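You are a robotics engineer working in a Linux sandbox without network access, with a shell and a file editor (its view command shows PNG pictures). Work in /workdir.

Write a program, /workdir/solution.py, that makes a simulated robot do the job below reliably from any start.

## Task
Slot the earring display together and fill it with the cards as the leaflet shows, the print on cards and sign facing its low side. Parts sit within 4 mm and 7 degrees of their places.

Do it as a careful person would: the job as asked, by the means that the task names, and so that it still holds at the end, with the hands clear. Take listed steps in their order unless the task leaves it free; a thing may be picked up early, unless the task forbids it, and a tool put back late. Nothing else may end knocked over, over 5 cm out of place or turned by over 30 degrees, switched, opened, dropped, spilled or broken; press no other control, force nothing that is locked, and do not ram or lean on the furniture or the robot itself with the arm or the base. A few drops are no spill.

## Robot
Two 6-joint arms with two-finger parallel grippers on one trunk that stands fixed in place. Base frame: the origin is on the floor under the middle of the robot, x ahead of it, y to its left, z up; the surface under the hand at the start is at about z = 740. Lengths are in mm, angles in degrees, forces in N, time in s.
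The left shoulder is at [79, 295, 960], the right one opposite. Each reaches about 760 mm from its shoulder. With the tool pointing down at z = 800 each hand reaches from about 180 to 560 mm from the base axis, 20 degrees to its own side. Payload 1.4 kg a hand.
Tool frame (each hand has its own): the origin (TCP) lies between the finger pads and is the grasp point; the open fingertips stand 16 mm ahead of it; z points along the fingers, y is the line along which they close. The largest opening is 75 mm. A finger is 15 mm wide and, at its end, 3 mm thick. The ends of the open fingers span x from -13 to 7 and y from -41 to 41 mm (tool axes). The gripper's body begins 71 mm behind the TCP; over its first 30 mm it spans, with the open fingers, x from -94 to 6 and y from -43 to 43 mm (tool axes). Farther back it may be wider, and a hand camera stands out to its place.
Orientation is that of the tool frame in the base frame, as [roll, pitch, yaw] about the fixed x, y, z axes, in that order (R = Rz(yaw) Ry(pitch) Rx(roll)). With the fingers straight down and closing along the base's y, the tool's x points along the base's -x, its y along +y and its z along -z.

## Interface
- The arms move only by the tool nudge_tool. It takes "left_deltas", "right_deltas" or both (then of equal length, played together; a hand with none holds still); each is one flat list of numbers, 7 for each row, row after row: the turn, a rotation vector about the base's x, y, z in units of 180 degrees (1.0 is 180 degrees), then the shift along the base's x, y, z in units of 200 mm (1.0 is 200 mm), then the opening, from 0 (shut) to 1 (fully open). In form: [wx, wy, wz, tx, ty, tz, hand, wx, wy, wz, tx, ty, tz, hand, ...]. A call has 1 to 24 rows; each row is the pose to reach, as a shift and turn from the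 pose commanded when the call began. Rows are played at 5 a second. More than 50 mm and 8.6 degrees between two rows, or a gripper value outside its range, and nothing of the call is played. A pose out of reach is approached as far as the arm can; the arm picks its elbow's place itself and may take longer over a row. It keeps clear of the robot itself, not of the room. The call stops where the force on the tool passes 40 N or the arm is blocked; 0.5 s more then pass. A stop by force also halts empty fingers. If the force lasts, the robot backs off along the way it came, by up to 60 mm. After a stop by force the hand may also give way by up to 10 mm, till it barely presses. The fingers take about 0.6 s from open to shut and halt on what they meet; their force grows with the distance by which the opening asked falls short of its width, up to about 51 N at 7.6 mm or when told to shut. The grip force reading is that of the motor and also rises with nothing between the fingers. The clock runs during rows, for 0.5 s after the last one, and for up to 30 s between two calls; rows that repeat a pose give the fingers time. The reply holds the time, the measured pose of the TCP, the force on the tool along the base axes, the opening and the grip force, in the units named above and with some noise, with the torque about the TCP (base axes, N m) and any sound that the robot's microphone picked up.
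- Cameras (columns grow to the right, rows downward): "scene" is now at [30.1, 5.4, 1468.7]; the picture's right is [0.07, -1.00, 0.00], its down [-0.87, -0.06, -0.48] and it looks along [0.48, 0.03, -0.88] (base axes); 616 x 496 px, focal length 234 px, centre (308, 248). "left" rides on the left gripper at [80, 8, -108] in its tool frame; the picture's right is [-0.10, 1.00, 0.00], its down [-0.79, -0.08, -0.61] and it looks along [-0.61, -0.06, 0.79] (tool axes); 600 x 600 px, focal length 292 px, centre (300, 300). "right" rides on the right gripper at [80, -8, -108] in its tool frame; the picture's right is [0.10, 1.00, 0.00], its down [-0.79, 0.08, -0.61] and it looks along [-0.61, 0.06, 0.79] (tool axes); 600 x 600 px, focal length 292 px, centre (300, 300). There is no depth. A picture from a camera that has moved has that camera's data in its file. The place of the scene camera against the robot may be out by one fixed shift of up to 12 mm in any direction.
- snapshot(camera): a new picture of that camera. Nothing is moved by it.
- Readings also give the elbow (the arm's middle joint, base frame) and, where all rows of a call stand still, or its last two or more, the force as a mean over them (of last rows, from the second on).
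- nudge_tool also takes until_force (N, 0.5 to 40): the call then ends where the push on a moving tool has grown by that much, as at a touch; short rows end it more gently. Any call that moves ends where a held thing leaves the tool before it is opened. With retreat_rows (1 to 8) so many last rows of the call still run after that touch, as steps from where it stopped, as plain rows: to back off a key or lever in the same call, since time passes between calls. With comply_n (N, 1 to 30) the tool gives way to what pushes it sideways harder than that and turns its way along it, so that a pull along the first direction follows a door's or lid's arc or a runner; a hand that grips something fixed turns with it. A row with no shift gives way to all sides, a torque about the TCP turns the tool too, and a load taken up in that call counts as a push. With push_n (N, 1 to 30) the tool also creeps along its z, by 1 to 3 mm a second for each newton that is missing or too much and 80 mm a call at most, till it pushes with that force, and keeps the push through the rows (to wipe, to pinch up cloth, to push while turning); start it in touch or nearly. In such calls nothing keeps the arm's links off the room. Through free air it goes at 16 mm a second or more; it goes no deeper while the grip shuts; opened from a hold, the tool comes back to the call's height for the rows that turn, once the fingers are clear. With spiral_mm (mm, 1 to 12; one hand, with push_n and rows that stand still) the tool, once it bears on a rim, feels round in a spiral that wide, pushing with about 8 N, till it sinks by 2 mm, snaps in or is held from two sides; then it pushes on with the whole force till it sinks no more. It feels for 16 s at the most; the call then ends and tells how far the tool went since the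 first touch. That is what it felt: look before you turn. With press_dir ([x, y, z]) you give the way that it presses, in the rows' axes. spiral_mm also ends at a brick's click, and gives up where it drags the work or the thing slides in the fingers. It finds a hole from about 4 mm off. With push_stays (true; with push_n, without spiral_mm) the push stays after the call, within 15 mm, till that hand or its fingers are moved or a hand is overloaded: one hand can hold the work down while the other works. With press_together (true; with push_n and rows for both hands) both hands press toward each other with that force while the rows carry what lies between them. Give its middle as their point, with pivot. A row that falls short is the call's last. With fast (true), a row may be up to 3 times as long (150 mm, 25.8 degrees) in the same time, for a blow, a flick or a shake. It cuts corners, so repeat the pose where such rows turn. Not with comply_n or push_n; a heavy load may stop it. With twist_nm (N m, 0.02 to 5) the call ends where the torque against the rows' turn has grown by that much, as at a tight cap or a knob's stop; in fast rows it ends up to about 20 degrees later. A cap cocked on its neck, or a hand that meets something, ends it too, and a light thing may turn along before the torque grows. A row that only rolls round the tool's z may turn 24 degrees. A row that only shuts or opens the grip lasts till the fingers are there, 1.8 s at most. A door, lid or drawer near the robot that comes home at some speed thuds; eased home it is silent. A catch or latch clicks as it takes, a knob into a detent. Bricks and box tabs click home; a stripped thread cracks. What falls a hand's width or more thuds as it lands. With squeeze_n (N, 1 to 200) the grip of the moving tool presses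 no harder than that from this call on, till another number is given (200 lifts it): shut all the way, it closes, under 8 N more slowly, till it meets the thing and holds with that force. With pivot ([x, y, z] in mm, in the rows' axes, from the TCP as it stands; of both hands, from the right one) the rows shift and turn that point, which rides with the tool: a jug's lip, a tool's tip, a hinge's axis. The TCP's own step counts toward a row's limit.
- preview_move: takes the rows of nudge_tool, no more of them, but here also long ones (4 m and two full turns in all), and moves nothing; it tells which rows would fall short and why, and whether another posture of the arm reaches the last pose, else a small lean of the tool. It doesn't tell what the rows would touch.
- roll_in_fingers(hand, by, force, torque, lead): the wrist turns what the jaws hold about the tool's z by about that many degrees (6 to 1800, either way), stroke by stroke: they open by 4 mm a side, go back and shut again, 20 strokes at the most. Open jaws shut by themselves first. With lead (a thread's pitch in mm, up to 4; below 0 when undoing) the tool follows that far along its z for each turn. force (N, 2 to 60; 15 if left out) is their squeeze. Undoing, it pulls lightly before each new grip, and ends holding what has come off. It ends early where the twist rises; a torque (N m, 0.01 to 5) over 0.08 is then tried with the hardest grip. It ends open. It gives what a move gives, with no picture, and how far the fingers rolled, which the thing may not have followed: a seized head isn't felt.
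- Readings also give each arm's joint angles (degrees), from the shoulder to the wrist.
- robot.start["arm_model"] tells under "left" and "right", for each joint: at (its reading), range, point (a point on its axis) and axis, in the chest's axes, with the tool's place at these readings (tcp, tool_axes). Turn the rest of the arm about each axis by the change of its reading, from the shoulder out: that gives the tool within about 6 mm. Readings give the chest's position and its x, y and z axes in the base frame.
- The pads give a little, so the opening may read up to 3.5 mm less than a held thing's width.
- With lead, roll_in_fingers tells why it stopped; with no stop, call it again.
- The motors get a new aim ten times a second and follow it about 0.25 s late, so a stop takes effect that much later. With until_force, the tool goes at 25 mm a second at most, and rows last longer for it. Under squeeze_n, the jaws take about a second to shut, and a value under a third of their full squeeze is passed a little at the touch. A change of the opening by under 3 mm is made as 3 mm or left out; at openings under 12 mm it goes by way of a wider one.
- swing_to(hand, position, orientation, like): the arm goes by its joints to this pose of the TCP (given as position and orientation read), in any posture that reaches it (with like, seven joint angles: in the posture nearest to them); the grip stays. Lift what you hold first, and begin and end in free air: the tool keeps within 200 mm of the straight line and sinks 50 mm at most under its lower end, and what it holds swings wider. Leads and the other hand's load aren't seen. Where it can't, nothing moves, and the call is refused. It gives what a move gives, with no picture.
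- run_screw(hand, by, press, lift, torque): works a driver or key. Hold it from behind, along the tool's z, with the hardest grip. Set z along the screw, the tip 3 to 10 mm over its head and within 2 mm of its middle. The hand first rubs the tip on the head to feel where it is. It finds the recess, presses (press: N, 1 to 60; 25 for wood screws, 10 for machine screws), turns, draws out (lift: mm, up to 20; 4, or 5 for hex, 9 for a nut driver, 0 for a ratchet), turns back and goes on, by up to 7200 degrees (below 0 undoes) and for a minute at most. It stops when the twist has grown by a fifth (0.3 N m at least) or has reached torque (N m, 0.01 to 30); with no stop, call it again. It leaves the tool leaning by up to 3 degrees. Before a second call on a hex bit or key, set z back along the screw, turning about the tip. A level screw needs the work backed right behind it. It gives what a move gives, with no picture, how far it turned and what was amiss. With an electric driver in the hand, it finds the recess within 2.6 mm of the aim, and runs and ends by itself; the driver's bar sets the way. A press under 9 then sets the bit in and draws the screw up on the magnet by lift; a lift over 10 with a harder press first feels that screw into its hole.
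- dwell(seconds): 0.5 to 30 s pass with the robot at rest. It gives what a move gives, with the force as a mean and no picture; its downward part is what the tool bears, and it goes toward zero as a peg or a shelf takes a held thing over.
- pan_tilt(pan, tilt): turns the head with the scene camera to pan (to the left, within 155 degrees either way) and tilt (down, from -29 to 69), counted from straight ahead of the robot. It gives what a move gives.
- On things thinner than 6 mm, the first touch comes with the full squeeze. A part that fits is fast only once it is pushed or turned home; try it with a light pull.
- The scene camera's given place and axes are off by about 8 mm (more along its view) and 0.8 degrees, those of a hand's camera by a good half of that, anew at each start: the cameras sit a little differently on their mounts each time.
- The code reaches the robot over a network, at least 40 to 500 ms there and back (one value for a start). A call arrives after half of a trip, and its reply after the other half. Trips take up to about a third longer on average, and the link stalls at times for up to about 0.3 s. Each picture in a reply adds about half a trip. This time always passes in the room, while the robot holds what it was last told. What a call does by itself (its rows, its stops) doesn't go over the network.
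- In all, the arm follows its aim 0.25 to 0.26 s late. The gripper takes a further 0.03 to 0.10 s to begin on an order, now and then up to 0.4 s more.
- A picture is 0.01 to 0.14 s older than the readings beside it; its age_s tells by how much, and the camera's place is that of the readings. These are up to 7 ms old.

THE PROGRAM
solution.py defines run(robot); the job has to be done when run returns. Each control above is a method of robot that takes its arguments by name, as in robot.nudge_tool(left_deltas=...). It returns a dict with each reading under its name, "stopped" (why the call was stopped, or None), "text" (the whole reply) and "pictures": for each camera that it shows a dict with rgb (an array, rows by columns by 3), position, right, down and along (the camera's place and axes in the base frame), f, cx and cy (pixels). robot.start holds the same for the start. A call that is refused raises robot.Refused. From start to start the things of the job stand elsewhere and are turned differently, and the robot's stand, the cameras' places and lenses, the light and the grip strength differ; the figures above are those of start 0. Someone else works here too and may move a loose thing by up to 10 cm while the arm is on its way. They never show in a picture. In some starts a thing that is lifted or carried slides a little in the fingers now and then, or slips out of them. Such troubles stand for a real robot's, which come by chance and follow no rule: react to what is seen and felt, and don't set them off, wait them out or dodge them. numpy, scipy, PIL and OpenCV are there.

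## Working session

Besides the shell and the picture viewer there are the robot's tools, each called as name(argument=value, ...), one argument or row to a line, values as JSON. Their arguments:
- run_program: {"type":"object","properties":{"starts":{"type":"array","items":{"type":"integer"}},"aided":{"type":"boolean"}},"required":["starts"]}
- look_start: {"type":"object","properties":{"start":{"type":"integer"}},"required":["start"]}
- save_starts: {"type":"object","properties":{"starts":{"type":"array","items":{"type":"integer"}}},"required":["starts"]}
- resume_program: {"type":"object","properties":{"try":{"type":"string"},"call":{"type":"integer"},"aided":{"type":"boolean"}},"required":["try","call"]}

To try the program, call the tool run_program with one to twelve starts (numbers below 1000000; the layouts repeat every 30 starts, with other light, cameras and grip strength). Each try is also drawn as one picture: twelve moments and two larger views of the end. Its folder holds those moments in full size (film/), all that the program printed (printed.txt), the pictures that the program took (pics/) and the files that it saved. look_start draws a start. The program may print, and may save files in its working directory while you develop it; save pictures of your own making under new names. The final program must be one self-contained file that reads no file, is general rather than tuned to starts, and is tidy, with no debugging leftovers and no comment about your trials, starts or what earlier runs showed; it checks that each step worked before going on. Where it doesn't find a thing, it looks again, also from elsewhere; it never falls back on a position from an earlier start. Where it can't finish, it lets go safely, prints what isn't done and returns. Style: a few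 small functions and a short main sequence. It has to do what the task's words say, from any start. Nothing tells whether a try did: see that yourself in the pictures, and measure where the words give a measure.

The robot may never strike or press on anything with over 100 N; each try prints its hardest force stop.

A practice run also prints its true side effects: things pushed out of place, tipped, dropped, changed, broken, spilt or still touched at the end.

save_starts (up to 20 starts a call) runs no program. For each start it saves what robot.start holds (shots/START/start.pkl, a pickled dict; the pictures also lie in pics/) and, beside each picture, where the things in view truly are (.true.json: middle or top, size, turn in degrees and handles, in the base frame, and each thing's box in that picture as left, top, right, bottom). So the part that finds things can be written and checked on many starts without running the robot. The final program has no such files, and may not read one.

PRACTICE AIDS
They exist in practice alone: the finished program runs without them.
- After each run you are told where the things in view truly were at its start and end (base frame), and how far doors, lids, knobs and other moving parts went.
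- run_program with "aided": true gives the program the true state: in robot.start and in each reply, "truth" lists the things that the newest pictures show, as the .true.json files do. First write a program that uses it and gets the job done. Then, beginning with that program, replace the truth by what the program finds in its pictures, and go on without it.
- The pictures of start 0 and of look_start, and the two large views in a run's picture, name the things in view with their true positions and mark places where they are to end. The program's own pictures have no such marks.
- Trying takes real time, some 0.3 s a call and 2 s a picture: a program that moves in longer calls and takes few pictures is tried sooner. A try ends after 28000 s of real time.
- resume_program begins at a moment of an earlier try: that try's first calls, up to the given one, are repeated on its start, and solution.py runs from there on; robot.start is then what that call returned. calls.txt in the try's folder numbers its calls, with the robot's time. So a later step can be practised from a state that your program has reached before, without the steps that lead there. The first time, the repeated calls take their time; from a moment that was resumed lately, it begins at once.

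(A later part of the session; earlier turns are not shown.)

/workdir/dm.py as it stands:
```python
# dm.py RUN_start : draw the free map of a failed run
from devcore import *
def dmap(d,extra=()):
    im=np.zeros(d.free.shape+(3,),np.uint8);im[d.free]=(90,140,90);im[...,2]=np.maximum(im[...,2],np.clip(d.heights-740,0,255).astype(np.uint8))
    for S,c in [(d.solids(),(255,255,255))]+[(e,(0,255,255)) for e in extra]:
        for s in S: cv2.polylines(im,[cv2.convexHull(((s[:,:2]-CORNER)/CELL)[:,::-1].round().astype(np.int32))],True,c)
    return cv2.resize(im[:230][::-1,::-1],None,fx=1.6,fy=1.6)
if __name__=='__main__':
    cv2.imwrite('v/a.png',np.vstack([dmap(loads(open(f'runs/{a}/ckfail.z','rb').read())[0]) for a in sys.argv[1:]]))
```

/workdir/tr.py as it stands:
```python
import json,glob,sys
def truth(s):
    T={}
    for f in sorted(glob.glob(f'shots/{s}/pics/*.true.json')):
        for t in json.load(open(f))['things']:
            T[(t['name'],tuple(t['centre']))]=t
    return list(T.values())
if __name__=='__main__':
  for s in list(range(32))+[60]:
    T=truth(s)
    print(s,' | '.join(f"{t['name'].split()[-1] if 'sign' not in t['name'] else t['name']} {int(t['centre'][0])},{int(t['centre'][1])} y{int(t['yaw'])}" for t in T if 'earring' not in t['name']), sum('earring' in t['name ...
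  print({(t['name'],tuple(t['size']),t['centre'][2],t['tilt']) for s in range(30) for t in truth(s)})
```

```bash
cd /workdir && grep -n -B7 -A2 "fell short" runs/023_start13/log.txt | grep -v "look \|locate" | cut -c1-210 | head -40; cat fk.py | head -40; grep -n "def \|^class" fake.py
```

```text
149-  STATE side h0.1 x-0.1 r0.3; side h0.9 x-0.0 r-0.5; rail h1.9 x-0.3 r0.1; rail h-0.0 x-0.4 r0.4;
150- 221 t467 plan rail right [0.0 -6.9 24.4] tilt0 flip0 lean32 cpu5
151- 225 t495 go left n2 q[55, -8, 98, 72, 0, 0]
152- 227 t502 go right n1 q[53, 33, 100, 69, 25, -43]
154-   TEXT 229 ["right hand out of reach, approached as far as the arm can: row 2 (row 2: the arm would meet the robot's body; short by 9.0 mm and 0.0 degrees)"]
155:  TROUBLE the right arm fell short
156-  RECOVER 229 None
157-   TEXT 230 []
--
248-  STATE side h0.3 x0.6 r0.7; side h-0.3 x-0.0 r-0.7; rail h1.6 x-0.1 r-0.4; rail h0.0 x0.0 r0.8;
249- 357 t754 plan rail right [0.0 -6.9 24.4] tilt0 flip0 lean32
250- 360 t774 go left n1 q[55, -8, 98, 72, 0, 0]
251- 361 t777 go right n2 q[53, 33, 98, 71, 25, -43]
253-   TEXT 363 ["right hand out of reach, approached as far as the arm can: row 2 (row 2: the arm would meet the robot's body; short by 6.0 mm and 0.0 degrees)"]
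254:  TROUBLE the right arm fell short
255-  RECOVER 363 None
256-   TEXT 364 []
--
266- 377 t809 plan rail right [0.0 -6.9 24.4] tilt0 flip0 lean32 cpu4
267- 380 t832 go left n1 q[55, -8, 98, 72, 0, 0]
268-   TEXT 382 ["right hand out of reach, approached as far as the arm can: row 18 (row 18: the arm would meet the robot's body; short by 3.0 mm and 1.0 degrees)"]
269- 382 t842 go right n2 q[53, 33, 99, 71, 25, -43]
271:  TROUBLE the right arm fell short
272-  RECOVER 384 None
273-   TEXT 385 []
--
283- 398 t874 plan rail right [0.0 -6.9 24.4] tilt0 flip0 lean32 cpu7
284- 401 t903 go left n2 q[55, -8, 98, 72, 0, 0]
285- 403 t914 go right n2 q[53, 33, 99, 71, 25, -43]
287-   TEXT 405 ["right hand out of reach, approached as far as the arm can: row 2 (row 2: the arm would meet the robot's body; short by 10.0 mm and 0.0 degrees)"]
288:  TROUBLE the right arm fell short
289-  RECOVER 405 None
290-   TEXT 406 []
--
300- 419 t945 plan rail right [0.0 -6.9 24.4] tilt0 flip0 lean32 cpu5
301- 422 t970 go left n1 q[55, -8, 98, 72, 0, 0]
302-   TEXT 424 ["right hand out of reach, approached as far as the arm can: row 22 (row 22: the arm would meet the robot's body; short by 3.0 mm and 1.0 degrees)"]
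303- 424 t980 go right n2 q[53, 33, 99, 71, 25, -43] err[-0.5 -0.5 0.5 0.5 -0.4 0.2] bias[1.0 -0.2 -0.5 -0.2 -0.7 -0.2]
305:  TROUBLE the right arm fell short
306-Traceback (most recent call last):
from fake import *
from dm import dmap
def fl(st):
    d=D.__new__(D); d.__dict__=loads(open(f'v/fake{st}.z','rb').read()); return d
def why(d,col):
  for c in d.cards:
    if c.colour!=col or c in d.seats: continue
    P=[d.plan(c,[s.pose]) for s in d.slots(col)]
    print(c.name,fmt(c.pose[:3,3]),[p and round(float(p.merit),1) for p in P])
    if not any(P):
      for p in d.takings(c): print('   ',p.arm.name[0],tilt(p.grip)[15:],round(p.spare),round(d.bare_way(p.arm,c,level(c.pose),level(c.pose)@p.grip)[1]),round(d.laden_way(p.arm,c,level(c.pose),level(c.pose)@p.grip)[1]),[(round(reach(p.arm,s.pose@p.grip)),round(d.bare_way(p.arm,c,s.pose,s.pose@p.grip)[1])) for s in d.slots(c.colour)])
5:class Fake:
7:    def __init__(s,S): s.start=S;s.p={n:pose_read(S,n) for n in('left','right')};s.n=0;s.t=0
8:    def pan_tilt(s,**k): pass
9:    def nudge_tool(s,**k):
16:class D(Display):
17:    def view(s,arm=None): s.robot.n+=1;return None
18:    def look(s,v): return {t:.8 for t in s.things}
19:    def insert(s,arm,part,seat):
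23:def grip(s,o):
27:def make(st):
40:def minj(L):
42:def one(st):
```

```bash
cd /workdir && cat fake.py | sed -n 1,200p
```

```text
from devcore import *
import devcore
from tr import truth
from multiprocessing import Pool
class Fake:
    class Refused(Exception): pass
    def __init__(s,S): s.start=S;s.p={n:pose_read(S,n) for n in('left','right')};s.n=0;s.t=0
    def pan_tilt(s,**k): pass
    def nudge_tool(s,**k):
        n='left' if 'left_deltas' in k else 'right';R=np.reshape(k[n+'_deltas'],(-1,7));s.n+=1;s.t+=len(R)/5+.8
        D=np.diff(np.r_[np.zeros((1,7)),R],axis=0);assert norm(D[:,3:6],axis=1).max()<.25
        r=R[-1];M=s.p[n].copy();M[:3,:3]=pose(0,0,0,*r[:3]*180)[:3,:3]@M[:3,:3];M[:3,3]+=r[3:6]*200;s.p[n]=M
        from scipy.spatial.transform import Rotation as Ro
        return {n+'_position':M[:3,3],n+'_orientation':Ro.from_matrix(M[:3,:3]).as_euler('xyz',True),n+'_gripper_width':r[6]*75,n+'_force':[0,0,0],'stopped':None}
Arm.FRICTION=Arm.FRICTION*0
class D(Display):
    def view(s,arm=None): s.robot.n+=1;return None
    def look(s,v): return {t:.8 for t in s.things}
    def insert(s,arm,part,seat):
        log('J3',int(arm.joints(seat.pose@inv(part.seat))[2]),part.name);arm.follow([arm.joints(seat.pose@inv(part.seat))]);s.robot.t+=20
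Arm.alight=lambda s,tool:(s.follow([s.joints(tool)]),setattr(s,'errs',1))
_grip=Arm.grip
def grip(s,o):
    _grip(s,o)
    if o==0: s.opening=s.asked=HANDLES[sys._getframe(1).f_locals['part'].shape].width
Arm.grip=grip
def make(st):
    S=pickle.load(open(f'shots/{st}/start.pkl','rb'));T=truth(st);d=D(Fake(S));get=lambda k:[t for t in T if k in t['name']]
    P=lambda t,dy=0:pose(*t['centre'][:2],0,rz=t['yaw']+dy)
    cs=get('earring card');H=P(cs[0]);c=np.mean([t['centre'] for t in cs],0);H[:2,3]=c[:2];assert len(cs)==9
    rails=get('rail')+[dict(centre=[171,-57],yaw=-89)]
    for t,M in zip([d.base,d.stand,d.holder]+d.rails,[P(get('base')[0]),P(max(get('stepped'),key=lambda t:t['centre'][1]),90),H@pose(0,3.4)]+[P(r) for r in rails]):
        t.put(d.table,M,LYING);d.things+=d.group(t)
    for c in d.cards: c.colour=min(cs,key=lambda t:norm(c.pose[:2,3]-t['centre'][:2]))['name'].split()[0];c.name=c.colour+' card'
    p=S['pictures']['scene'];d.head.local=camera_read(p);ys=d.stand.pose[1,3]
    free,H=lay_of_land(View(p,d.head),np.concatenate([d.solids()[1:],d.left.solids,d.right.solids]))
    broad=grown(grown(free,-25),25)>0;front=np.median(CELLS[broad.argmax(0),0,0][broad.any(0)&(abs(CELLS[0,:,1])<450)]);front=min(front,min(t.solids[...,0].min() for t in d.things)-5);log('front',front)
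    box=(CELLS[...,0]>=front)&(CELLS[...,0]<max(560,d.base.solids[...,0].max()+10))&(CELLS[...,1]>ys-130)&(CELLS[...,1]<d.holder.pose[1,3]+220)
    free[CELLS[...,1]<ys-130]=False;d.free=free|box;d.heights=np.where(box,740,np.minimum(H,np.where(CELLS[...,0]<600,800,1040)));d.margin=FREE;d.park();return d
def minj(L):
    return sorted(int(l.split()[1]) for l in L.split('\n') if l.startswith('J3'))[:4]
def one(st):
    devcore.LOGF=open(f'v/fake{st}.txt','w');d=make(st);t0=time.process_time();fails=[]
    for name,f,*a in leaflet(d)[1:LAST]:
        log('STEP',name)
        try: f(*a)
        except Trouble as e:
            fails.append(f'{name}: {e}');open(f'v/fake{st}.z','wb').write(dumps(d.__dict__))
            if 'card' not in name or any(x.held for x in d.arms): break
    L=open(f'v/fake{st}.txt').read()
    return f"{st} site{fmt(unpose(d.base.pose)[[0,1,5]])} t{d.robot.t:.0f} cpu{time.process_time()-t0:.0f} hauls{L.count('hauling')} aside{L.count('close_on rail')-3} cards{L.count('card True')} drawn{fmt(d.drawn)} minJ3 {minj(L)} {fails}"
LAST=99
if __name__=='__main__':
    with Pool(2) as p:
        for r in p.imap(one,[int(a) for a in sys.argv[1:]] or range(30)): print(r,flush=True)
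```

```bash
cd /workdir && ls && wc -l src/* && cat mk.sh build.py sub.py && cat src/p1* src/p2*
```

```text
a1.py
a2.py
a3.py
a4.py
a5.py
anch.py
build.py
chk.py
core.py
dbg.py
dev.py
devcore.py
dm.py
e1.py
e2.py
e3.py
e4.py
exp1.py
f1.py
f2.py
fake.py
feas.py
feas2.py
fk.py
hm.py
kin.py
lib0.py
lk.py
log.txt
lv.py
m1.py
m2.py
mk.sh
mont.py
opt.py
pics
rk.py
runs
s1.py
s1.txt
s2.txt
shots
sl.py
sm.py
solution.py
sr.py
src
src_022
src_023
start0
sub.py
t1.py
t2.py
t3.py
t4.py
t5.py
tr.py
v
vis0.py
x.py
zz.py
  174 src/p1_geometry.py
  204 src/p2_belief.py
  244 src/p3_vision.py
  112 src/p4_arm.py
  207 src/p5_bench.py
  124 src/p6_survey.py
  293 src/p7_handling.py
  297 src/p8_job.py
 1655 total
#!/bin/bash
# mk.sh "STOP=1" ...
cd /workdir; printf '%s\n' "$@" > opt.py; python3 build.py dev.py opt.py; cat core.py dev.py > devcore.py; python3 -c "import solution"
import glob,sys
core=''.join(open(f).read() for f in sorted(glob.glob('/workdir/src/p*.py')))
open('/workdir/core.py','w').write(core)
if len(sys.argv)>1:
    open('/workdir/solution.py','w').write(core if sys.argv[1]=='final' else core+''.join(open('/workdir/'+f).read() for f in sys.argv[1:]))
import glob
def sub(p,a,b,n=1):
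    f=glob.glob(f'/workdir/src/p{p}_*')[0] if isinstance(p,int) else p
    s=open(f).read(); assert s.count(a)==n,(f,a,s.count(a))
    open(f,'w').write(s.replace(a,b))
"""Slots the earring display together and fills it with its cards.

Every thing is a shape whose place is held in one Kalman filter, together with the errors of the
arms and cameras. Each picture corrects the filter where the shapes' edges are found in it.
Lengths are in mm, angles in degrees.
"""
import itertools
from collections import namedtuple

import cv2
import numpy as np
from numpy.linalg import inv, norm
from scipy.optimize import linear_sum_assignment

RAD = np.pi / 180


class Trouble(Exception):
    """A step that could not be done."""


# ---------------------------------------------------------------- geometry

def pose(x=0.0, y=0.0, z=0.0, rx=0.0, ry=0.0, rz=0.0):
    """4 x 4 pose from a shift and a rotation vector."""
    M = np.eye(4)
    M[:3, :3] = cv2.Rodrigues(np.array([rx, ry, rz], float) * RAD)[0]
    M[:3, 3] = x, y, z
    return M


def unpose(M):
    return np.r_[M[:3, 3], cv2.Rodrigues(M[:3, :3])[0].ravel() / RAD]


def heading(M):
    return np.arctan2(M[1, 0], M[0, 0]) / RAD


def raised(M, height):
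    return pose(z=height) @ M


def level(M):
    """The pose without its lean."""
    return pose(*M[:3, 3], rz=heading(M))


def moved(M, points):
    return points @ M[:3, :3].T + M[:3, 3]


def unit(v):
    return v / np.maximum(norm(v, axis=-1, keepdims=True), 1e-9)


def adjoint(M):
    """Takes a small move in the axes of M to the same move in the axes of its parent."""
    A = np.zeros((6, 6))
    A[:3, :3] = A[3:, 3:] = M[:3, :3]
    A[:3, 3:] = np.cross(M[:3, 3], M[:3, :3].T).T * RAD
    return A


FACES = [(0, 1, 3, 2), (4, 6, 7, 5), (0, 4, 5, 1), (2, 3, 7, 6), (0, 2, 6, 4), (1, 5, 7, 3)]
NOTHING = np.zeros((0, 8, 3))


def block(xs, ys, zs):
    """A solid is the array of its eight corners."""
    return np.array(list(itertools.product(xs, ys, zs)), float)


def taper(low, high):
    """The solid between two rectangles (xs, ys, z)."""
    return np.array([(r[0][i], r[1][j], r[2]) for i in (0, 1) for j in (0, 1) for r in (low, high)], float)


def planes(solids):
    faces = solids[:, FACES]
    middle = faces.mean(2)
    normal = unit(np.cross(faces[:, :, 2] - faces[:, :, 0], faces[:, :, 3] - faces[:, :, 1]))
    normal *= np.sign((normal * (middle - solids.mean(1)[:, None])).sum(2))[..., None]
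    return normal, (normal * middle).sum(2)


def gap(these, those, enough=40.0):
    """A lower bound of the least distance between two sets of solids, below 0 where they overlap."""
    apart = np.maximum(these.min(1)[:, None] - those.max(1), those.min(1) - these.max(1)[:, None]).max(2)
    i, j = np.nonzero(apart < enough)
    best = apart[i, j]
    for solids, k, corners in ((these, i, those[j]), (those, j, these[i])):
        used, k = np.unique(k, return_inverse=True)
        normal, offset = planes(solids[used])
        best = np.maximum(best, ((normal[k] @ corners.transpose(0, 2, 1)).min(2) - offset[k]).max(1))
    return best.min(initial=enough)


def hidden(eye, points, solids):
    """Which points the solids hide from the eye."""
    normal, offset = planes(solids)
    room = (offset - 0.12 - normal @ eye)[..., None]
    rate = normal @ (points - eye).T + 1e-9
    enter = np.where(rate < 0, room / rate, 0).max(1, initial=0)
    leave = np.where(rate > 0, room / rate, 1).min(1, initial=1)
    return (enter < leave).any(0)


# ---------------------------------------------------------------- shapes

class Shape:
    """Solids, and points on their edges with the edge's direction and its two faces' normals and widths."""

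    def __init__(self, solids, edges):
        self.solids = np.array(solids)
        rows = []
        for number, (a, b, first, second, widths) in enumerate(edges):
            a, b = np.array(a, float), np.array(b, float)
            count = int(np.clip(norm(b - a) / 3, 1, 50))
            rows += [np.r_[a + (b - a) * (k + 0.5) / count, unit(b - a), first, second, widths, number]
                     for k in range(count)]
        rows = np.array(rows)
        self.points, self.along = rows[:, :3], rows[:, 3:6]
        self.normals, self.widths, self.edge = rows[:, 6:12].reshape(-1, 2, 3), rows[:, 12:14], rows[:, 14].astype(int)


def board(xs, tops, thickness, bottom=0.0):
    """A board standing in the x-z plane, whose top steps from each x to the next."""
    ys = (-thickness / 2, thickness / 2)
    steps = list(zip(xs, xs[1:], tops))
    outline = np.array([(xs[0], 0, bottom)] + [(x, 0, top) for a, b, top in steps for x in (a, b)] + [(xs[-1], 0, bottom)], float)
    runs = np.roll(outline, -1, 0) - outline
    outward = unit(np.cross(runs, (0, 1, 0)))
    edges = []
    for k, (a, run) in enumerate(zip(outline, runs)):
        for y in ys:
            edges.append((a + (0, y, 0), a + run + (0, y, 0), (0, np.sign(y), 0), outward[k], (15, thickness)))
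        if run @ outward[k - 1] < 0:
            edges.append((a + (0, ys[0], 0), a + (0, ys[1], 0), outward[k - 1], outward[k], (norm(runs[k - 1]), norm(run))))
    shape = Shape([block((a, b), ys, (bottom, top)) for a, b, top in steps], edges)
    shape.size = np.array([xs[-1] - xs[0], thickness, max(tops)])
    return shape


def slab(length, thickness, height, bottom=0.0):
    return board((-length / 2, length / 2), (height,), thickness, bottom)


def jaws(opening):
    """The fingers' solids in the tool frame."""
    tip, knee, root = ((-6.5, 5.5), (0, 2.8), 16), ((-30, 5.5), (0, 7.5), -11), ((-94, 6), (0, 27), -55)
    finger = np.array([taper(knee, tip), taper(root, knee)]) + (0, opening / 2, 0)
    return np.concatenate([finger, finger * (1, -1, 1)])


def fingers(opening):
    """The fingers, with the outline that their own camera sees."""
    outer = np.array([(5.1, 3.1, 14), (5.3, 7.5, -11.2), (5.6, 18.5, -38)]) + (0, opening / 2, 0)
    inner = np.array([(-7.7, 0.1, 14), (-18.7, 0.2, 2.2), (-46.4, 1.85, -30)]) + (0, opening / 2, 0)
    edges = []
    for side, k in itertools.product((-1, 1), (0, 1)):
        edges.append((*outer[k:k + 2] * (1, side, 1), (1, 0, 0), (0, side, 0), (9, 9)))
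        edges.append((*inner[k:k + 2] * (1, side, 1), (0, -side, 0), (-1, 0, 0), (40, 9)))
    return Shape(jaws(opening), edges)


BASE = slab(232, 160, 22, 2)
SIDE = board((-70, -61.3, -42.7, -30, -17.3, 1.3, 14, 26.7, 45.3, 54, 60.2, 63.8, 70),
             (36, 29, 36, 66, 59, 66, 96, 89, 96, 176, 162, 176), 6)
RAIL = slab(228, 18, 18)
CARD = slab(42, 1.5, 58)
SIGN = slab(216, 3, 44)
CARD_HOLDER = slab(194, 156, 16)
SIDE_HOLDER = slab(232, 144, 18.3)


# ---------------------------------------------------------------- what is believed of places

class Belief:
    """Kalman filter over the errors of all places."""

    def __init__(self):
        self.x, self.P = np.zeros(0), np.zeros((0, 0))

    def add(self, sigma):
        index = np.arange(len(sigma)) + len(self.x)
        self.x, self.P = np.pad(self.x, (0, len(sigma))), np.pad(self.P, (0, len(sigma)))
        self.fade(index, 0, sigma)
        return index

    def fade(self, index, keep, sigma):
        """Keep a share of what is known of these errors, and add new doubt."""
        keep = keep * np.ones(len(index))
        self.x[index] *= keep
        self.P[index] *= keep[:, None]
        self.P[:, index] *= keep
        self.P[index, index] += np.square(sigma)

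    def between(self, a, b):
        """The pose of b as seen from a, and how it changes with the errors (in the axes of b)."""
        (A, Ja), (B, Jb) = a.place(), b.place()
        return inv(A) @ B, adjoint(inv(B)) @ (Jb - Ja)

    def spread(self, a, b):
        H = self.between(a, b)[1]
        return H @ self.P @ H.T

    def observe(self, a, b, seen, information, pull=0.0):
        """Take in that b was seen at this pose from a."""
        before = self.x.copy()
        for _ in range(3):
            now, H = self.between(a, b)
            gain = self.P @ H.T @ inv(information @ H @ self.P @ H.T + np.eye(6))
            self.x = before + gain @ (pull + information @ (unpose(inv(now) @ seen) + H @ (self.x - before)))
        self.P = self.P - gain @ information @ H @ self.P
        self.P = (self.P + self.P.T) / 2


class Frame:
    """A place, known roughly against its parent."""

    def __init__(self, belief, parent, local, sigma):
        self.belief, self.parent, self.local = belief, parent, local
        self.index = belief.add(sigma)

    def put(self, parent, local, sigma):
        self.parent, self.local = parent, local
        self.belief.fade(self.index, 0, sigma)

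    def doubt(self, sigma):
        self.belief.fade(self.index, 1, sigma)

    @property
    def seat(self):
        return self.local @ pose(*self.belief.x[self.index])

    @property
    def pose(self):
        return self.parent.pose @ self.seat if self.parent else self.seat

    def place(self):
        M, J = self.parent.place() if self.parent else (np.eye(4), np.zeros((6, len(self.belief.x))))
        M = M @ self.seat
        J[:, self.index] = adjoint(M)
        return M, J


class Thing(Frame):
    def __init__(self, name, shape, colour, parent, local, sigma):
        super().__init__(parent.belief, parent, local, sigma)
        self.name, self.shape, self.colour = name, shape, colour

    @property
    def solids(self):
        return moved(self.pose, self.shape.solids)

    @property
    def bearer(self):
        """The lowest of the things that it stands on, or itself."""
        return self.parent.bearer if isinstance(self.parent, Thing) else self


# ---------------------------------------------------------------- the arms' build

LINKS = np.array([(0, 0, 0), (20, 0, 0), (0, 0, 264), (-60, 0, 245), (0, 0, 74), (0, 0, 0)], float)
AXES = np.array([(0, 0, 1), (0, 1, 0), (0, 1, 0), (0, 1, 0), (-1, 0, 0), (0, 0, 1)], float)
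TOOL = pose(44, 0, 166.3)
LOWEST, HIGHEST = np.array([(-120, -80, 28, -87, -87, -117), (120, 115, 168, 87, 87, 117)], float)
MASSES = ((1, 1.2, (0, 0, 130)), (2, 1.0, (-50, 0, 140)), (3, 0.4, (0, 0, 60)), (5, 0.8, (8, 0, 70)))
PALM = np.array([block((-94, 6), (-47, 47), (-92, -55)), block((-78, -10), (-34, 34), (-205, -92)),
                 block((-10, 102), (-22, 22), (-140, -98))])
FOREARM = np.array([block((-100, 20), (-40, 40), (-30, 285))])
WRIST = np.array([block((-40, 40), (-42, 42), (-30, 110))])


def chain(shoulder, q):
    """The poses of the six joints and of the tool."""
    poses = [shoulder]
    for link, axis, angle in zip(LINKS, AXES, q):
        poses.append(poses[-1] @ pose(*link, *(axis * angle)))
    return poses[1:] + [poses[-1] @ TOOL]


def angles(shoulder, tool):
    """The joint angles for a tool pose; out of reach, the elbow's goes on below its limit."""
    wrist = inv(shoulder) @ tool @ inv(TOOL)
    turn = np.arctan2(wrist[1, 3], wrist[0, 3]) / RAD
    wrist = pose(rz=-turn) @ wrist
    pitch, lean = np.arctan2(wrist[0, 2], wrist[2, 2]) % (2 * np.pi), np.arcsin(np.clip(wrist[1, 2], -1, 1))
    out, up = wrist[0, 3] - LINKS[1, 0] - LINKS[4, 2] * np.sin(pitch), wrist[2, 3] - LINKS[4, 2] * np.cos(pitch)
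    upper, lower, reach = LINKS[2, 2], norm(LINKS[3]), np.hypot(out, up)
    bend = np.arccos(np.clip((reach ** 2 - upper ** 2 - lower ** 2) / (2 * upper * lower), -1, 1))
    lift = np.arctan2(out, up) - np.arctan2(lower * np.sin(bend), upper + lower * np.cos(bend))
    bend += np.arctan2(-LINKS[3, 0], LINKS[3, 2]) - max(reach - upper - lower, 0) * RAD
    roll = np.arctan2(wrist[1, 0], wrist[1, 1])
    return np.r_[turn, np.array([lift, bend, pitch - lift - bend, lean, roll]) / RAD]


def weight_torques(poses):
    torque = np.zeros(6)
    for joint, mass, centre in MASSES:
        for k in range(joint + 1):
            lever, axis = moved(poses[joint], np.array(centre)) - poses[k][:3, 3], poses[k][:3, :3] @ AXES[k]
            torque[k] += mass * 0.0098 * (lever[0] * axis[1] - lever[1] * axis[0])
    return torque


def pose_read(reply, name):
    roll, pitch, yaw = reply[name + "_orientation"]
    return pose(*reply[name + "_position"], rz=yaw) @ pose(ry=pitch) @ pose(rx=roll)


def camera_read(picture):
    M = np.eye(4)
    M[:3] = np.c_[picture["right"], picture["down"], picture["along"], picture["position"]]
    return pose(*unpose(M))


class Linkage:
    """An arm as a place: where its tool truly is, given the joint readings."""
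    OFFSET = (0.7, 1.0, 1.0, 2.5, 2.2, 2.5)
    SAG = (0.01, 0.1, 0.15, 0.6, 1.0, 0.5)
    SLACK = np.array([0.1, 0.1, 0.12, 0.2, 0.25, 0.25])

    def __init__(self, belief, name, start):
        self.belief, self.name = belief, name
        self.shoulder = pose(60, 300 if name == "left" else -300, 960)
        self.root = Frame(belief, None, self.shoulder, (12, 10, 6, 0.4, 0.6, 0.1))
        self.offset, self.sag, self.slack = belief.add(self.OFFSET), belief.add(self.SAG), belief.add(self.SLACK)
        self.mount = inv(pose_read(start, name)) @ camera_read(start["pictures"][name])
        self.camera = Frame(belief, self, self.mount, (4, 4, 6, 0.3, 0.3, 0.3))
        self.fingers = Thing("fingers", None, "black", self, np.eye(4), np.full(6, 0.03))
        self.q = np.zeros(6)
        self.read(pose_read(start, name), start[name + "_gripper_width"])

    def read(self, tool, opening=None):
        q = angles(self.shoulder, tool)
        keep = np.exp(-abs(q - self.q) / 6)
        self.belief.fade(self.slack, keep, self.SLACK * np.sqrt(1 - keep ** 2))
        self.q, self.torque = q, weight_torques(chain(self.shoulder, q))
        if opening is not None:
            self.opening, self.fingers.shape = opening, fingers(opening)

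    def error(self, torque):
        x = self.belief.x
        return x[self.offset] + x[self.slack] + x[self.sag] * torque

    @property
    def true_q(self):
        return self.q + self.error(self.torque)

    @property
    def pose(self):
        return chain(self.root.pose, self.true_q)[-1]

    def place(self):
        root, J = self.root.place()
        poses = chain(root, self.true_q)
        twists = np.array([adjoint(M)[:, 3:] @ axis for M, axis in zip(poses, AXES)]).T
        J[:, self.offset] = J[:, self.slack] = twists
        J[:, self.sag] = twists * self.torque
        return poses[-1], J

    def joints(self, tool):
        return angles(self.root.pose, tool)

    def tool(self, q):
        return chain(self.root.pose, q)[-1]

    def leeway(self, q):
        """How far these true joint angles are from the limits."""
        q = q - self.belief.x[self.offset]
        return min(((q - LOWEST) * (1, 1, 0.6, 1, 1, 1)).min(), (HIGHEST - q).min())

    def body(self, q, hand):
        """The solids of the arm at these true joint angles: the hand's, two of the palm, the camera, the links."""
        poses = chain(self.root.pose, q)
        return np.concatenate([moved(poses[6], hand), moved(poses[6], PALM), moved(poses[3], WRIST), moved(poses[2], FOREARM)])
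```

```bash
cd /workdir && cat src/p3* src/p4*
```

```text
# ---------------------------------------------------------------- finding edges in pictures

# log(red / green), log(blue / green), and how far from these a colour may be
COLOURS = {"wood": (0.25, -0.42, 0.25), "walnut": (0.25, -0.22, 0.25), "white": (0.08, -0.13, 0.18),
           "red": (1.0, -0.15, 0.55), "yellow": (0.22, -1.1, 0.5), "green": (-0.42, -0.65, 0.4),
           "blue": (-0.05, 0.15, 0.3), "black": (0.06, -0.1, 0.3), "table": (-0.12, -0.10, 0.16)}


def likeness(rgb, colour):
    """From 0 to 1: how well pixels go with a colour, whatever the shade."""
    red, blue, room = COLOURS[colour]
    logs = np.log(np.maximum(rgb, 0) + 6)
    off = ((logs[..., 0] - logs[..., 1] - red) ** 2 + (logs[..., 2] - logs[..., 1] - blue) ** 2) / room ** 2
    like = 1 / (1 + off ** 2)
    if colour in ("black", "white"):
        bright = np.clip((rgb[..., 1] - 55) / 30, 0, 1)
        like *= bright if colour == "white" else 1 - bright
    return like


class Lens:
    def __init__(self, f=292.0, cx=300.0, cy=300.0):
        self.f, self.centre = f, np.array([cx, cy]) - 0.5

    def project(self, points):
        return points[..., :2] / np.maximum(points[..., 2:], 1) * self.f + self.centre


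class View(Lens):
    """A picture with its camera."""

    def __init__(self, picture, camera):
        super().__init__(picture["f"], picture["cx"], picture["cy"])
        self.camera, self.rgb = camera, cv2.GaussianBlur(picture["rgb"].astype(np.float32), (0, 0), 0.5)

    def at(self, pixels):
        pixels = pixels.astype(np.float32)
        return cv2.remap(self.rgb, pixels[..., 0], pixels[..., 1], cv2.INTER_LINEAR, borderMode=cv2.BORDER_REPLICATE)


class Outline:
    """The edge points of a shape that a view shows, and how a small move of the shape shifts them."""

    def __init__(self, view, shape, seen, solids):
        R, eye = seen[:3, :3], inv(seen)[:3, 3]
        points = moved(seen, shape.points)
        pixels = view.project(points)
        facing = ((eye - shape.points)[:, None] * shape.normals).sum(2) > 0
        rays = points / np.maximum(points[:, 2:], 1)
        line = np.cross(rays, shape.along @ R.T)
        line /= np.maximum(norm(line[:, :2], axis=1, keepdims=True), 1e-6)
        rate = line @ R * view.f / np.maximum(points[:, 2:], 1)
        faces = -(rate[:, None] * shape.normals[:, ::-1]).sum(2) * shape.widths
        outward = -np.sign(np.where(facing[:, 0], faces[:, 0], faces[:, 1]))[:, None]
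        crease = facing.all(1)
        keep = (facing.any(1) & (points[:, 2] > 30) & (pixels > 4).all(1) & (pixels < 2 * view.centre - 4).all(1)
                & ~(crease & (abs(faces).min(1) < 2.5)) & (norm(np.cross(unit(points), shape.along @ R.T), axis=1) > 0.15))
        if len(solids) and keep.any():
            keep[keep] = ~hidden(eye, shape.points[keep], solids)
        self.pixels, self.across, self.crease = pixels[keep], (line[:, :2] * outward)[keep], crease[keep]
        self.points, rate = shape.points[keep], (rate * outward)[keep]
        self.rates = np.c_[rate, np.cross(self.points, rate) * RAD]
        self.edge = shape.edge[keep]
        self.mates = np.bincount(self.edge, minlength=1)[self.edge]
        self.share = self.mates ** -0.5 / max((self.mates ** -0.5).sum(), 1e-9)

    def information(self, found=1.0):
        weight = found / (0.16 + 0.05 * self.mates)
        return weight, self.rates.T @ (self.rates * weight[:, None])

    def search(self, view, colour, reach):
        """For each point, the offsets and merits of the likeliest edges across it."""
        steps = np.arange(-reach - 3, reach + 3.1, 0.5)
        pixels = self.pixels[:, None] + steps[:, None] * self.across[:, None]
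        along = (self.across[:, ::-1] * (-1, 1))[:, None]
        rgb = (view.at(pixels - along) + view.at(pixels) + view.at(pixels + along)) / 3
        slope = norm(rgb[:, 6:-4] - rgb[:, 4:-6], axis=2)
        like = likeness(rgb, colour)
        inner, outer = np.maximum(like[:, 2:-10], like[:, :-12]), like[:, 10:-2]
        left, peak, right = slope[:, :-2], slope[:, 1:-1], slope[:, 2:]
        inner, outer = inner[:, :peak.shape[1]], outer[:, :peak.shape[1]]
        contrast = (peak / (rgb[:, 6:-6].mean(2) + 30)) ** 2
        merit = contrast / (contrast + 0.07 ** 2) * ((peak > left) & (peak >= right))
        merit *= 0.1 + 0.9 * inner * np.where(self.crease[:, None], outer, 1 - 0.3 * outer)
        offsets = steps[6:-6] + 0.25 * (left - right) / np.minimum(left - 2 * peak + right, -1e-6)
        best = np.argsort(-merit, axis=1)[:, :2 + int(reach // 8)]
        return np.take_along_axis(offsets, best, 1), np.take_along_axis(merit, best, 1)


def align(outline, offsets, merits, root, prior, reach):
    """The moves (as root @ z, z near prior) that lay most of an outline on found edges, the best first."""
    A = outline.rates @ root
    blur = max(reach / 8, 0.6)

    def agreement(z, width):
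        return merits / (1 + ((offsets - (z @ A.T)[..., None]) / width) ** 2) ** 2

    def worth(z, width):
        return 60 * agreement(z, width).max(2) @ outline.share - 0.5 * ((z - prior) ** 2).sum(1)

    z = np.zeros((1, 6))
    if reach > 3:
        tried = prior + 1.3 * np.random.default_rng(0).normal(size=(int(40 * reach), 6))
        z = np.r_[z, tried[np.argsort(-worth(tried, 2 * blur))[:int(6 + reach ** 2 / 40)]]]
    for width in np.geomspace(1.3 * blur + 0.4, 1, 10):
        found = agreement(z, width)
        target = (found ** 2 * offsets).sum(2) / ((found ** 2).sum(2) + 1e-12)
        weight = outline.information()[0] * found.max(2) / width ** 2
        z = np.linalg.solve(A.T @ (weight[..., None] * A) + np.eye(6), ((weight * target) @ A + prior)[..., None])[..., 0]
    found, chosen = agreement(z, 1.5).max(2), []
    for k in np.argsort(-worth(z, 1)):
        if len(chosen) < 1 + reach // 12 and all(abs(A @ (z[k] - z[other])).max() > 3 for other in chosen):
            chosen.append(k)
    return [(z[k], found[k], target[k]) for k in chosen]


Match = namedtuple("Match", "quality surprise seen information pull")


def match(view, thing, solids, loose=0.0):
    """The best place for a thing's outline near where it is believed to be, or None if it is not in view."""
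    root = np.linalg.cholesky(thing.belief.spread(view.camera, thing) + np.diag(np.square(loose) + np.full(6, 1e-6)))

    def refine(seen, total, limit):
        outline = Outline(view, thing.shape, seen, solids)
        if len(outline.pixels) >= 6:
            reach = np.clip(np.ceil(3 * norm(outline.rates @ root, axis=1).max() + 1), 3, limit)
            for z, found, target in align(outline, *outline.search(view, thing.colour, reach), root, -total, reach):
                if limit > 3:
                    yield from refine(seen @ pose(*(root @ z)), total + z, 20 if reach > 40 else 6 if reach > 6 else 3)
                else:
                    weight, information = outline.information(found)
                    yield Match(found @ outline.share, (total + z) @ (total + z), seen, information, outline.rates.T @ (weight * target))
    matches = refine(thing.belief.between(view.camera, thing)[0], np.zeros(6), 100)
    return max(matches, key=lambda m: 120 * m.quality - m.surprise, default=None)


def fit(view, thing, solids, least=0.3, loose=None):
    """Correct the belief by a thing's outline, and give the share of it that was found.

    Where that is poor, the thing may have shifted by about loose.
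    """
    solids = moved(inv(thing.pose), solids)
    best = match(view, thing, solids)
    if best is None:
        return None
    if loose is not None and (best.quality < 0.6 or best.surprise > 25):
        wider = match(view, thing, solids, loose)
        if wider and wider.quality > 0.45 and 120 * (wider.quality - best.quality) - wider.surprise + best.surprise > 16:
            thing.doubt(loose)
            best = wider
    if best.quality < least or best.surprise > 50:
        return 0.0
    thing.belief.observe(view.camera, thing, best.seen, best.information, best.pull)
    return best.quality


# ---------------------------------------------------------------- finding things on the table

TABLE_Z = 740.0
CELL = 3.0
CORNER = np.array([90.0, -750.0])
CELLS = np.dstack(np.mgrid[:300, :500]) * CELL + CORNER


def cell_of(points):
    index = np.clip(np.round((points[..., :2] - CORNER) / CELL).astype(int), 0, np.array(CELLS.shape[:2]) - 1)
    return index[..., 0], index[..., 1]


def grown(mask, size):
    cells = 2 * int(abs(size) / CELL) + 1
    disc = cv2.getStructuringElement(cv2.MORPH_ELLIPSE, (cells, cells))
    return (cv2.dilate if size > 0 else cv2.erode)(mask.astype(np.float32), disc)


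def from_above(view, height, solids):
    """The picture laid on a level over the table, and the cells that the solids leave in sight."""
    world = inv(view.camera.pose)
    points = moved(world, np.dstack([CELLS, np.full(CELLS.shape[:2], TABLE_Z + height)]))
    pixels = view.project(points).astype(np.float32)
    sight = np.ones(view.rgb.shape[:2], np.uint8)
    for corners in moved(world, solids):
        if corners[:, 2].min() > 5:
            cv2.fillConvexPoly(sight, cv2.convexHull(view.project(corners).round().astype(np.int32)), 0)
    sight = cv2.remap(sight, pixels[..., 0], pixels[..., 1], cv2.INTER_NEAREST)
    return view.at(pixels), (sight > 0) & (points[..., 2] > 50)


def bare(rgb, sight):
    """The cells that show the bare table, and the table's usual brightness."""
    logs = np.log(cv2.blur(rgb, (2, 2)) + 6)
    looks = logs - logs[..., 1:2] * (1, 0, 1)
    weight = sight * likeness(rgb, "table") * (norm(CELLS - (430, 0), axis=2) < 400)
    usual = np.median(looks[weight >= 0.6 * weight.max()], 0)
    return (abs(looks - usual) < (0.07, 0.45, 0.1)).all(2), np.exp(usual[1]) - 6


def candidates(view, thing, solids, count=5):
    """The likeliest places on the table of a block of this thing's size and colour."""
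    length, width, height = thing.shape.size
    rgb, sight = from_above(view, height, solids)
    table, brightness = bare(rgb, sight)
    shade = rgb[..., 1] / brightness
    like = likeness(rgb, thing.colour) * np.clip((0.9 - shade if thing.colour == "walnut" else shade - 0.45) / 0.25, 0, 1)
    signed = (np.where(table, -1, like) * sight).astype(np.float32)
    reach = int(np.hypot(length, width) / 2 / CELL) + 8
    offsets = np.dstack(np.mgrid[-reach:reach + 1, -reach:reach + 1]) * CELL
    yaws, scores = np.arange(0, 180, 3), []
    for yaw in yaws:
        outside = (abs(offsets @ pose(rz=yaw)[:2, :2]) - (length / 2, width / 2)).max(2)
        inside, ring = (outside < -1) & (outside > -30), (outside > 4) & (outside < 16)
        kernel = (inside / inside.sum() - ring / ring.sum()).astype(np.float32)
        scores.append(cv2.filter2D(signed, -1, kernel, borderType=cv2.BORDER_CONSTANT))
    best, turn, places = np.max(scores, 0), np.argmax(scores, 0), []
    for _ in range(count):
        at = np.unravel_index(best.argmax(), best.shape)
        if best[at] > 0.5:
            places.append((best[at], pose(*CELLS[at], rz=yaws[turn[at]])))
        best[norm(CELLS - CELLS[at], axis=2) < 0.5 * width + 15] = 0
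    return places


def lay_of_land(view, known):
    """Where the table is free to lay things on, and how high unknown things may stand on it and beside it."""
    rgb, sight = from_above(view, 0, known)
    free = np.maximum(grown(grown(bare(rgb, sight)[0], -4), 4), grown(~sight & (abs(CELLS[..., 1]) < 650), 7))
    labels, stats = cv2.connectedComponentsWithStats(grown(grown(free, 13), -13).astype(np.uint8))[1:3]
    free = labels == 1 + stats[1:, cv2.CC_STAT_AREA].argmax()
    eye = view.camera.pose[:3, 3]
    standing, heights = ~free, np.zeros(free.shape)
    for height in range(20, 301, 20):
        heights[standing] = height
        standing = standing & ~free[cell_of(eye[:2] + (CELLS - eye[:2]) / (1 - height / (eye[2] - TABLE_Z)))]
    broad = grown(grown(free, -25), 25) > 0
    front = np.percentile(CELLS[broad.argmax(0), 0, 0][broad.any(0)], 50)
    middle = CELLS[..., 1][broad & (CELLS[..., 0] < front + 150)]
    beside = np.maximum(middle.min() - CELLS[..., 1], CELLS[..., 1] - middle.max())
    heights = np.where(beside > -50, np.minimum(heights, np.clip(1.5 * beside - 50, 30, 220)), heights)
    heights = np.minimum(heights, np.maximum(0.5 * CELLS[..., 0], 200))
    heights[CELLS[..., 0] < front + 45] = 0
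    return free, TABLE_Z + grown(heights, 7)


# ---------------------------------------------------------------- moving an arm

class Stopped(Trouble):
    """A move that the robot ended early."""


class Arm(Linkage):
    """Moves are given as true joint angles; the aim leads each joint by what its friction holds back."""
    FRICTION = np.array([0.08, 0.6, 0.25, 0.2, 0.15, 0.17])
    STIFFNESS = np.array([80, 80, 80, 10, 10, 10]) * RAD

    def __init__(self, robot, belief, name):
        super().__init__(belief, name, robot.start)
        self.robot, self.held, self.asked, self.claim = robot, None, 75.0, NOTHING
        self.aim, self.bias = self.q.copy(), np.zeros(6)
        self.rest = np.array([55 * np.sign(self.shoulder[1, 3]), -8, 98, 72, 0, 0])

    @property
    def hand(self):
        """The solids that ride on the tool."""
        solids = jaws(self.opening)
        return np.concatenate([solids, moved(self.held.seat, self.held.shape.solids)]) if self.held else solids

    @property
    def solids(self):
        return self.body(self.true_q, self.hand)

    def play(self, aims):
        for first in range(0, len(aims), 24):
            start, rows = chain(self.shoulder, self.aim)[-1], []
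            for self.aim in np.clip(aims[first:first + 24], LOWEST - (0, 0, 7, 0, 0, 0), HIGHEST):
                tool = chain(self.shoulder, self.aim)[-1]
                rows += [*unpose(tool @ inv(start))[3:] / 180, *(tool - start)[:3, 3] / 200, self.asked / 75]
            reply = self.robot.nudge_tool(**{self.name + "_deltas": [float(v) for v in rows]})
            self.read(pose_read(reply, self.name), reply[self.name + "_gripper_width"])
            self.force = np.array(reply[self.name + "_force"])
            if reply["stopped"]:
                self.aim = self.q + self.bias
                raise Stopped(f"the {self.name} arm was stopped: {reply['stopped']}")

    def steps(self, a, b, size):
        """Joint angles from a to b, so close that no part of the hand goes much farther than size between two."""
        turn = abs(b - a)[[0, 4, 5]].sum() + abs((b - a)[1:4].sum())
        count = int(max(norm((b - a) * (9, 8, 6, 5, 4, 3)) / size, turn / 8)) + 1
        return [a + (b - a) * (k + 1) / count for k in range(count)]

    def aim_for(self, q):
        return q - self.error(weight_torques(chain(self.shoulder, q))) + self.bias

    def learn(self, short):
        """Lead the joints by what they fell short, as far as that shows at the tool."""
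        poses = chain(self.shoulder, self.q)
        effect = np.array([adjoint(inv(poses[-1]) @ M)[:, 3:] @ axis for M, axis in zip(poses, AXES)]) * (1, 1, 1, 3, 3, 3)
        self.bias += np.linalg.solve(effect @ effect.T + 4 * np.eye(6), effect @ effect.T @ short)

    def follow(self, way, pace=27.0):
        """Go through these true joint angles in free air."""
        aims, last, lead = [], self.aim, np.clip(self.aim - self.q - self.bias, -self.FRICTION, self.FRICTION)
        for before, q in zip([self.true_q] + way, way):
            lead = np.clip(lead + 3 * (q - before), -self.FRICTION, self.FRICTION)
            aim = self.aim_for(q) + lead
            aims += self.steps(last, aim, pace)
            last = aim
        if len(aims) > 2:
            aims.insert(-1, (aims[-2] + 2 * aims[-1]) / 3)
        self.play(aims + [last])
        if norm((self.tool(way[-1]) - self.pose)[:3, 3]) > 25:
            self.aim = self.q + self.bias
            raise Stopped(f"the {self.name} arm fell short")
        self.learn(0.5 * (way[-1] - self.true_q))

    def alight(self, tool):
        """Come down to a tool pose with every joint arriving from a fixed side, so that its friction repeats."""
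        goal = self.joints(tool)
        down = goal - self.joints(raised(tool, 6))
        sense = np.where(down < -0.02, -1, 1)
        aim = self.aim_for(goal) + sense * self.FRICTION
        back = aim - down - sense * (2 * self.FRICTION + 0.25)
        self.play(self.steps(self.aim, back, 16) + [back, aim - down, aim - down / 2, aim, aim])
        self.learn(0.85 * (goal - self.true_q))

    def hover(self, goal, grip, tolerance):
        """Bring what the tool has or will have in a grip to a pose, from which it can sink straight down."""
        for attempt in range(8):
            self.alight(goal @ grip)
            if (abs(unpose(inv(goal) @ self.pose @ inv(grip))) < np.multiply(tolerance, 1 + attempt / 8)).all():
                return True
        return False

    def pull(self, tool):
        """Move the aim on by what the tool lacks of a pose, however far it trails."""
        aim = self.aim + self.joints(tool) - self.true_q
        self.play(self.steps(self.aim, aim, 12))

    def press(self, point, force):
        """Press straight down on a point, with a force."""
        poses = chain(self.root.pose, self.true_q)
        torque = np.array([np.cross(point - M[:3, 3], (0, 0, -force)) @ M[:3, :3] @ axis for M, axis in zip(poses, AXES)])
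        lead = torque / 1000 / self.STIFFNESS
        aim = self.q + self.bias + lead + np.clip(lead, -self.FRICTION, self.FRICTION)
        self.play(self.steps(self.aim, aim, 12) + [aim])
        self.belief.fade(self.slack, 1, self.SLACK / 2)

    def relax(self):
        """Stop pressing on whatever the hand touches."""
        self.play(self.steps(self.aim, self.q + self.bias, 12))

    def grip(self, opening):
        self.asked = opening
        self.play([self.aim] * 3)
```

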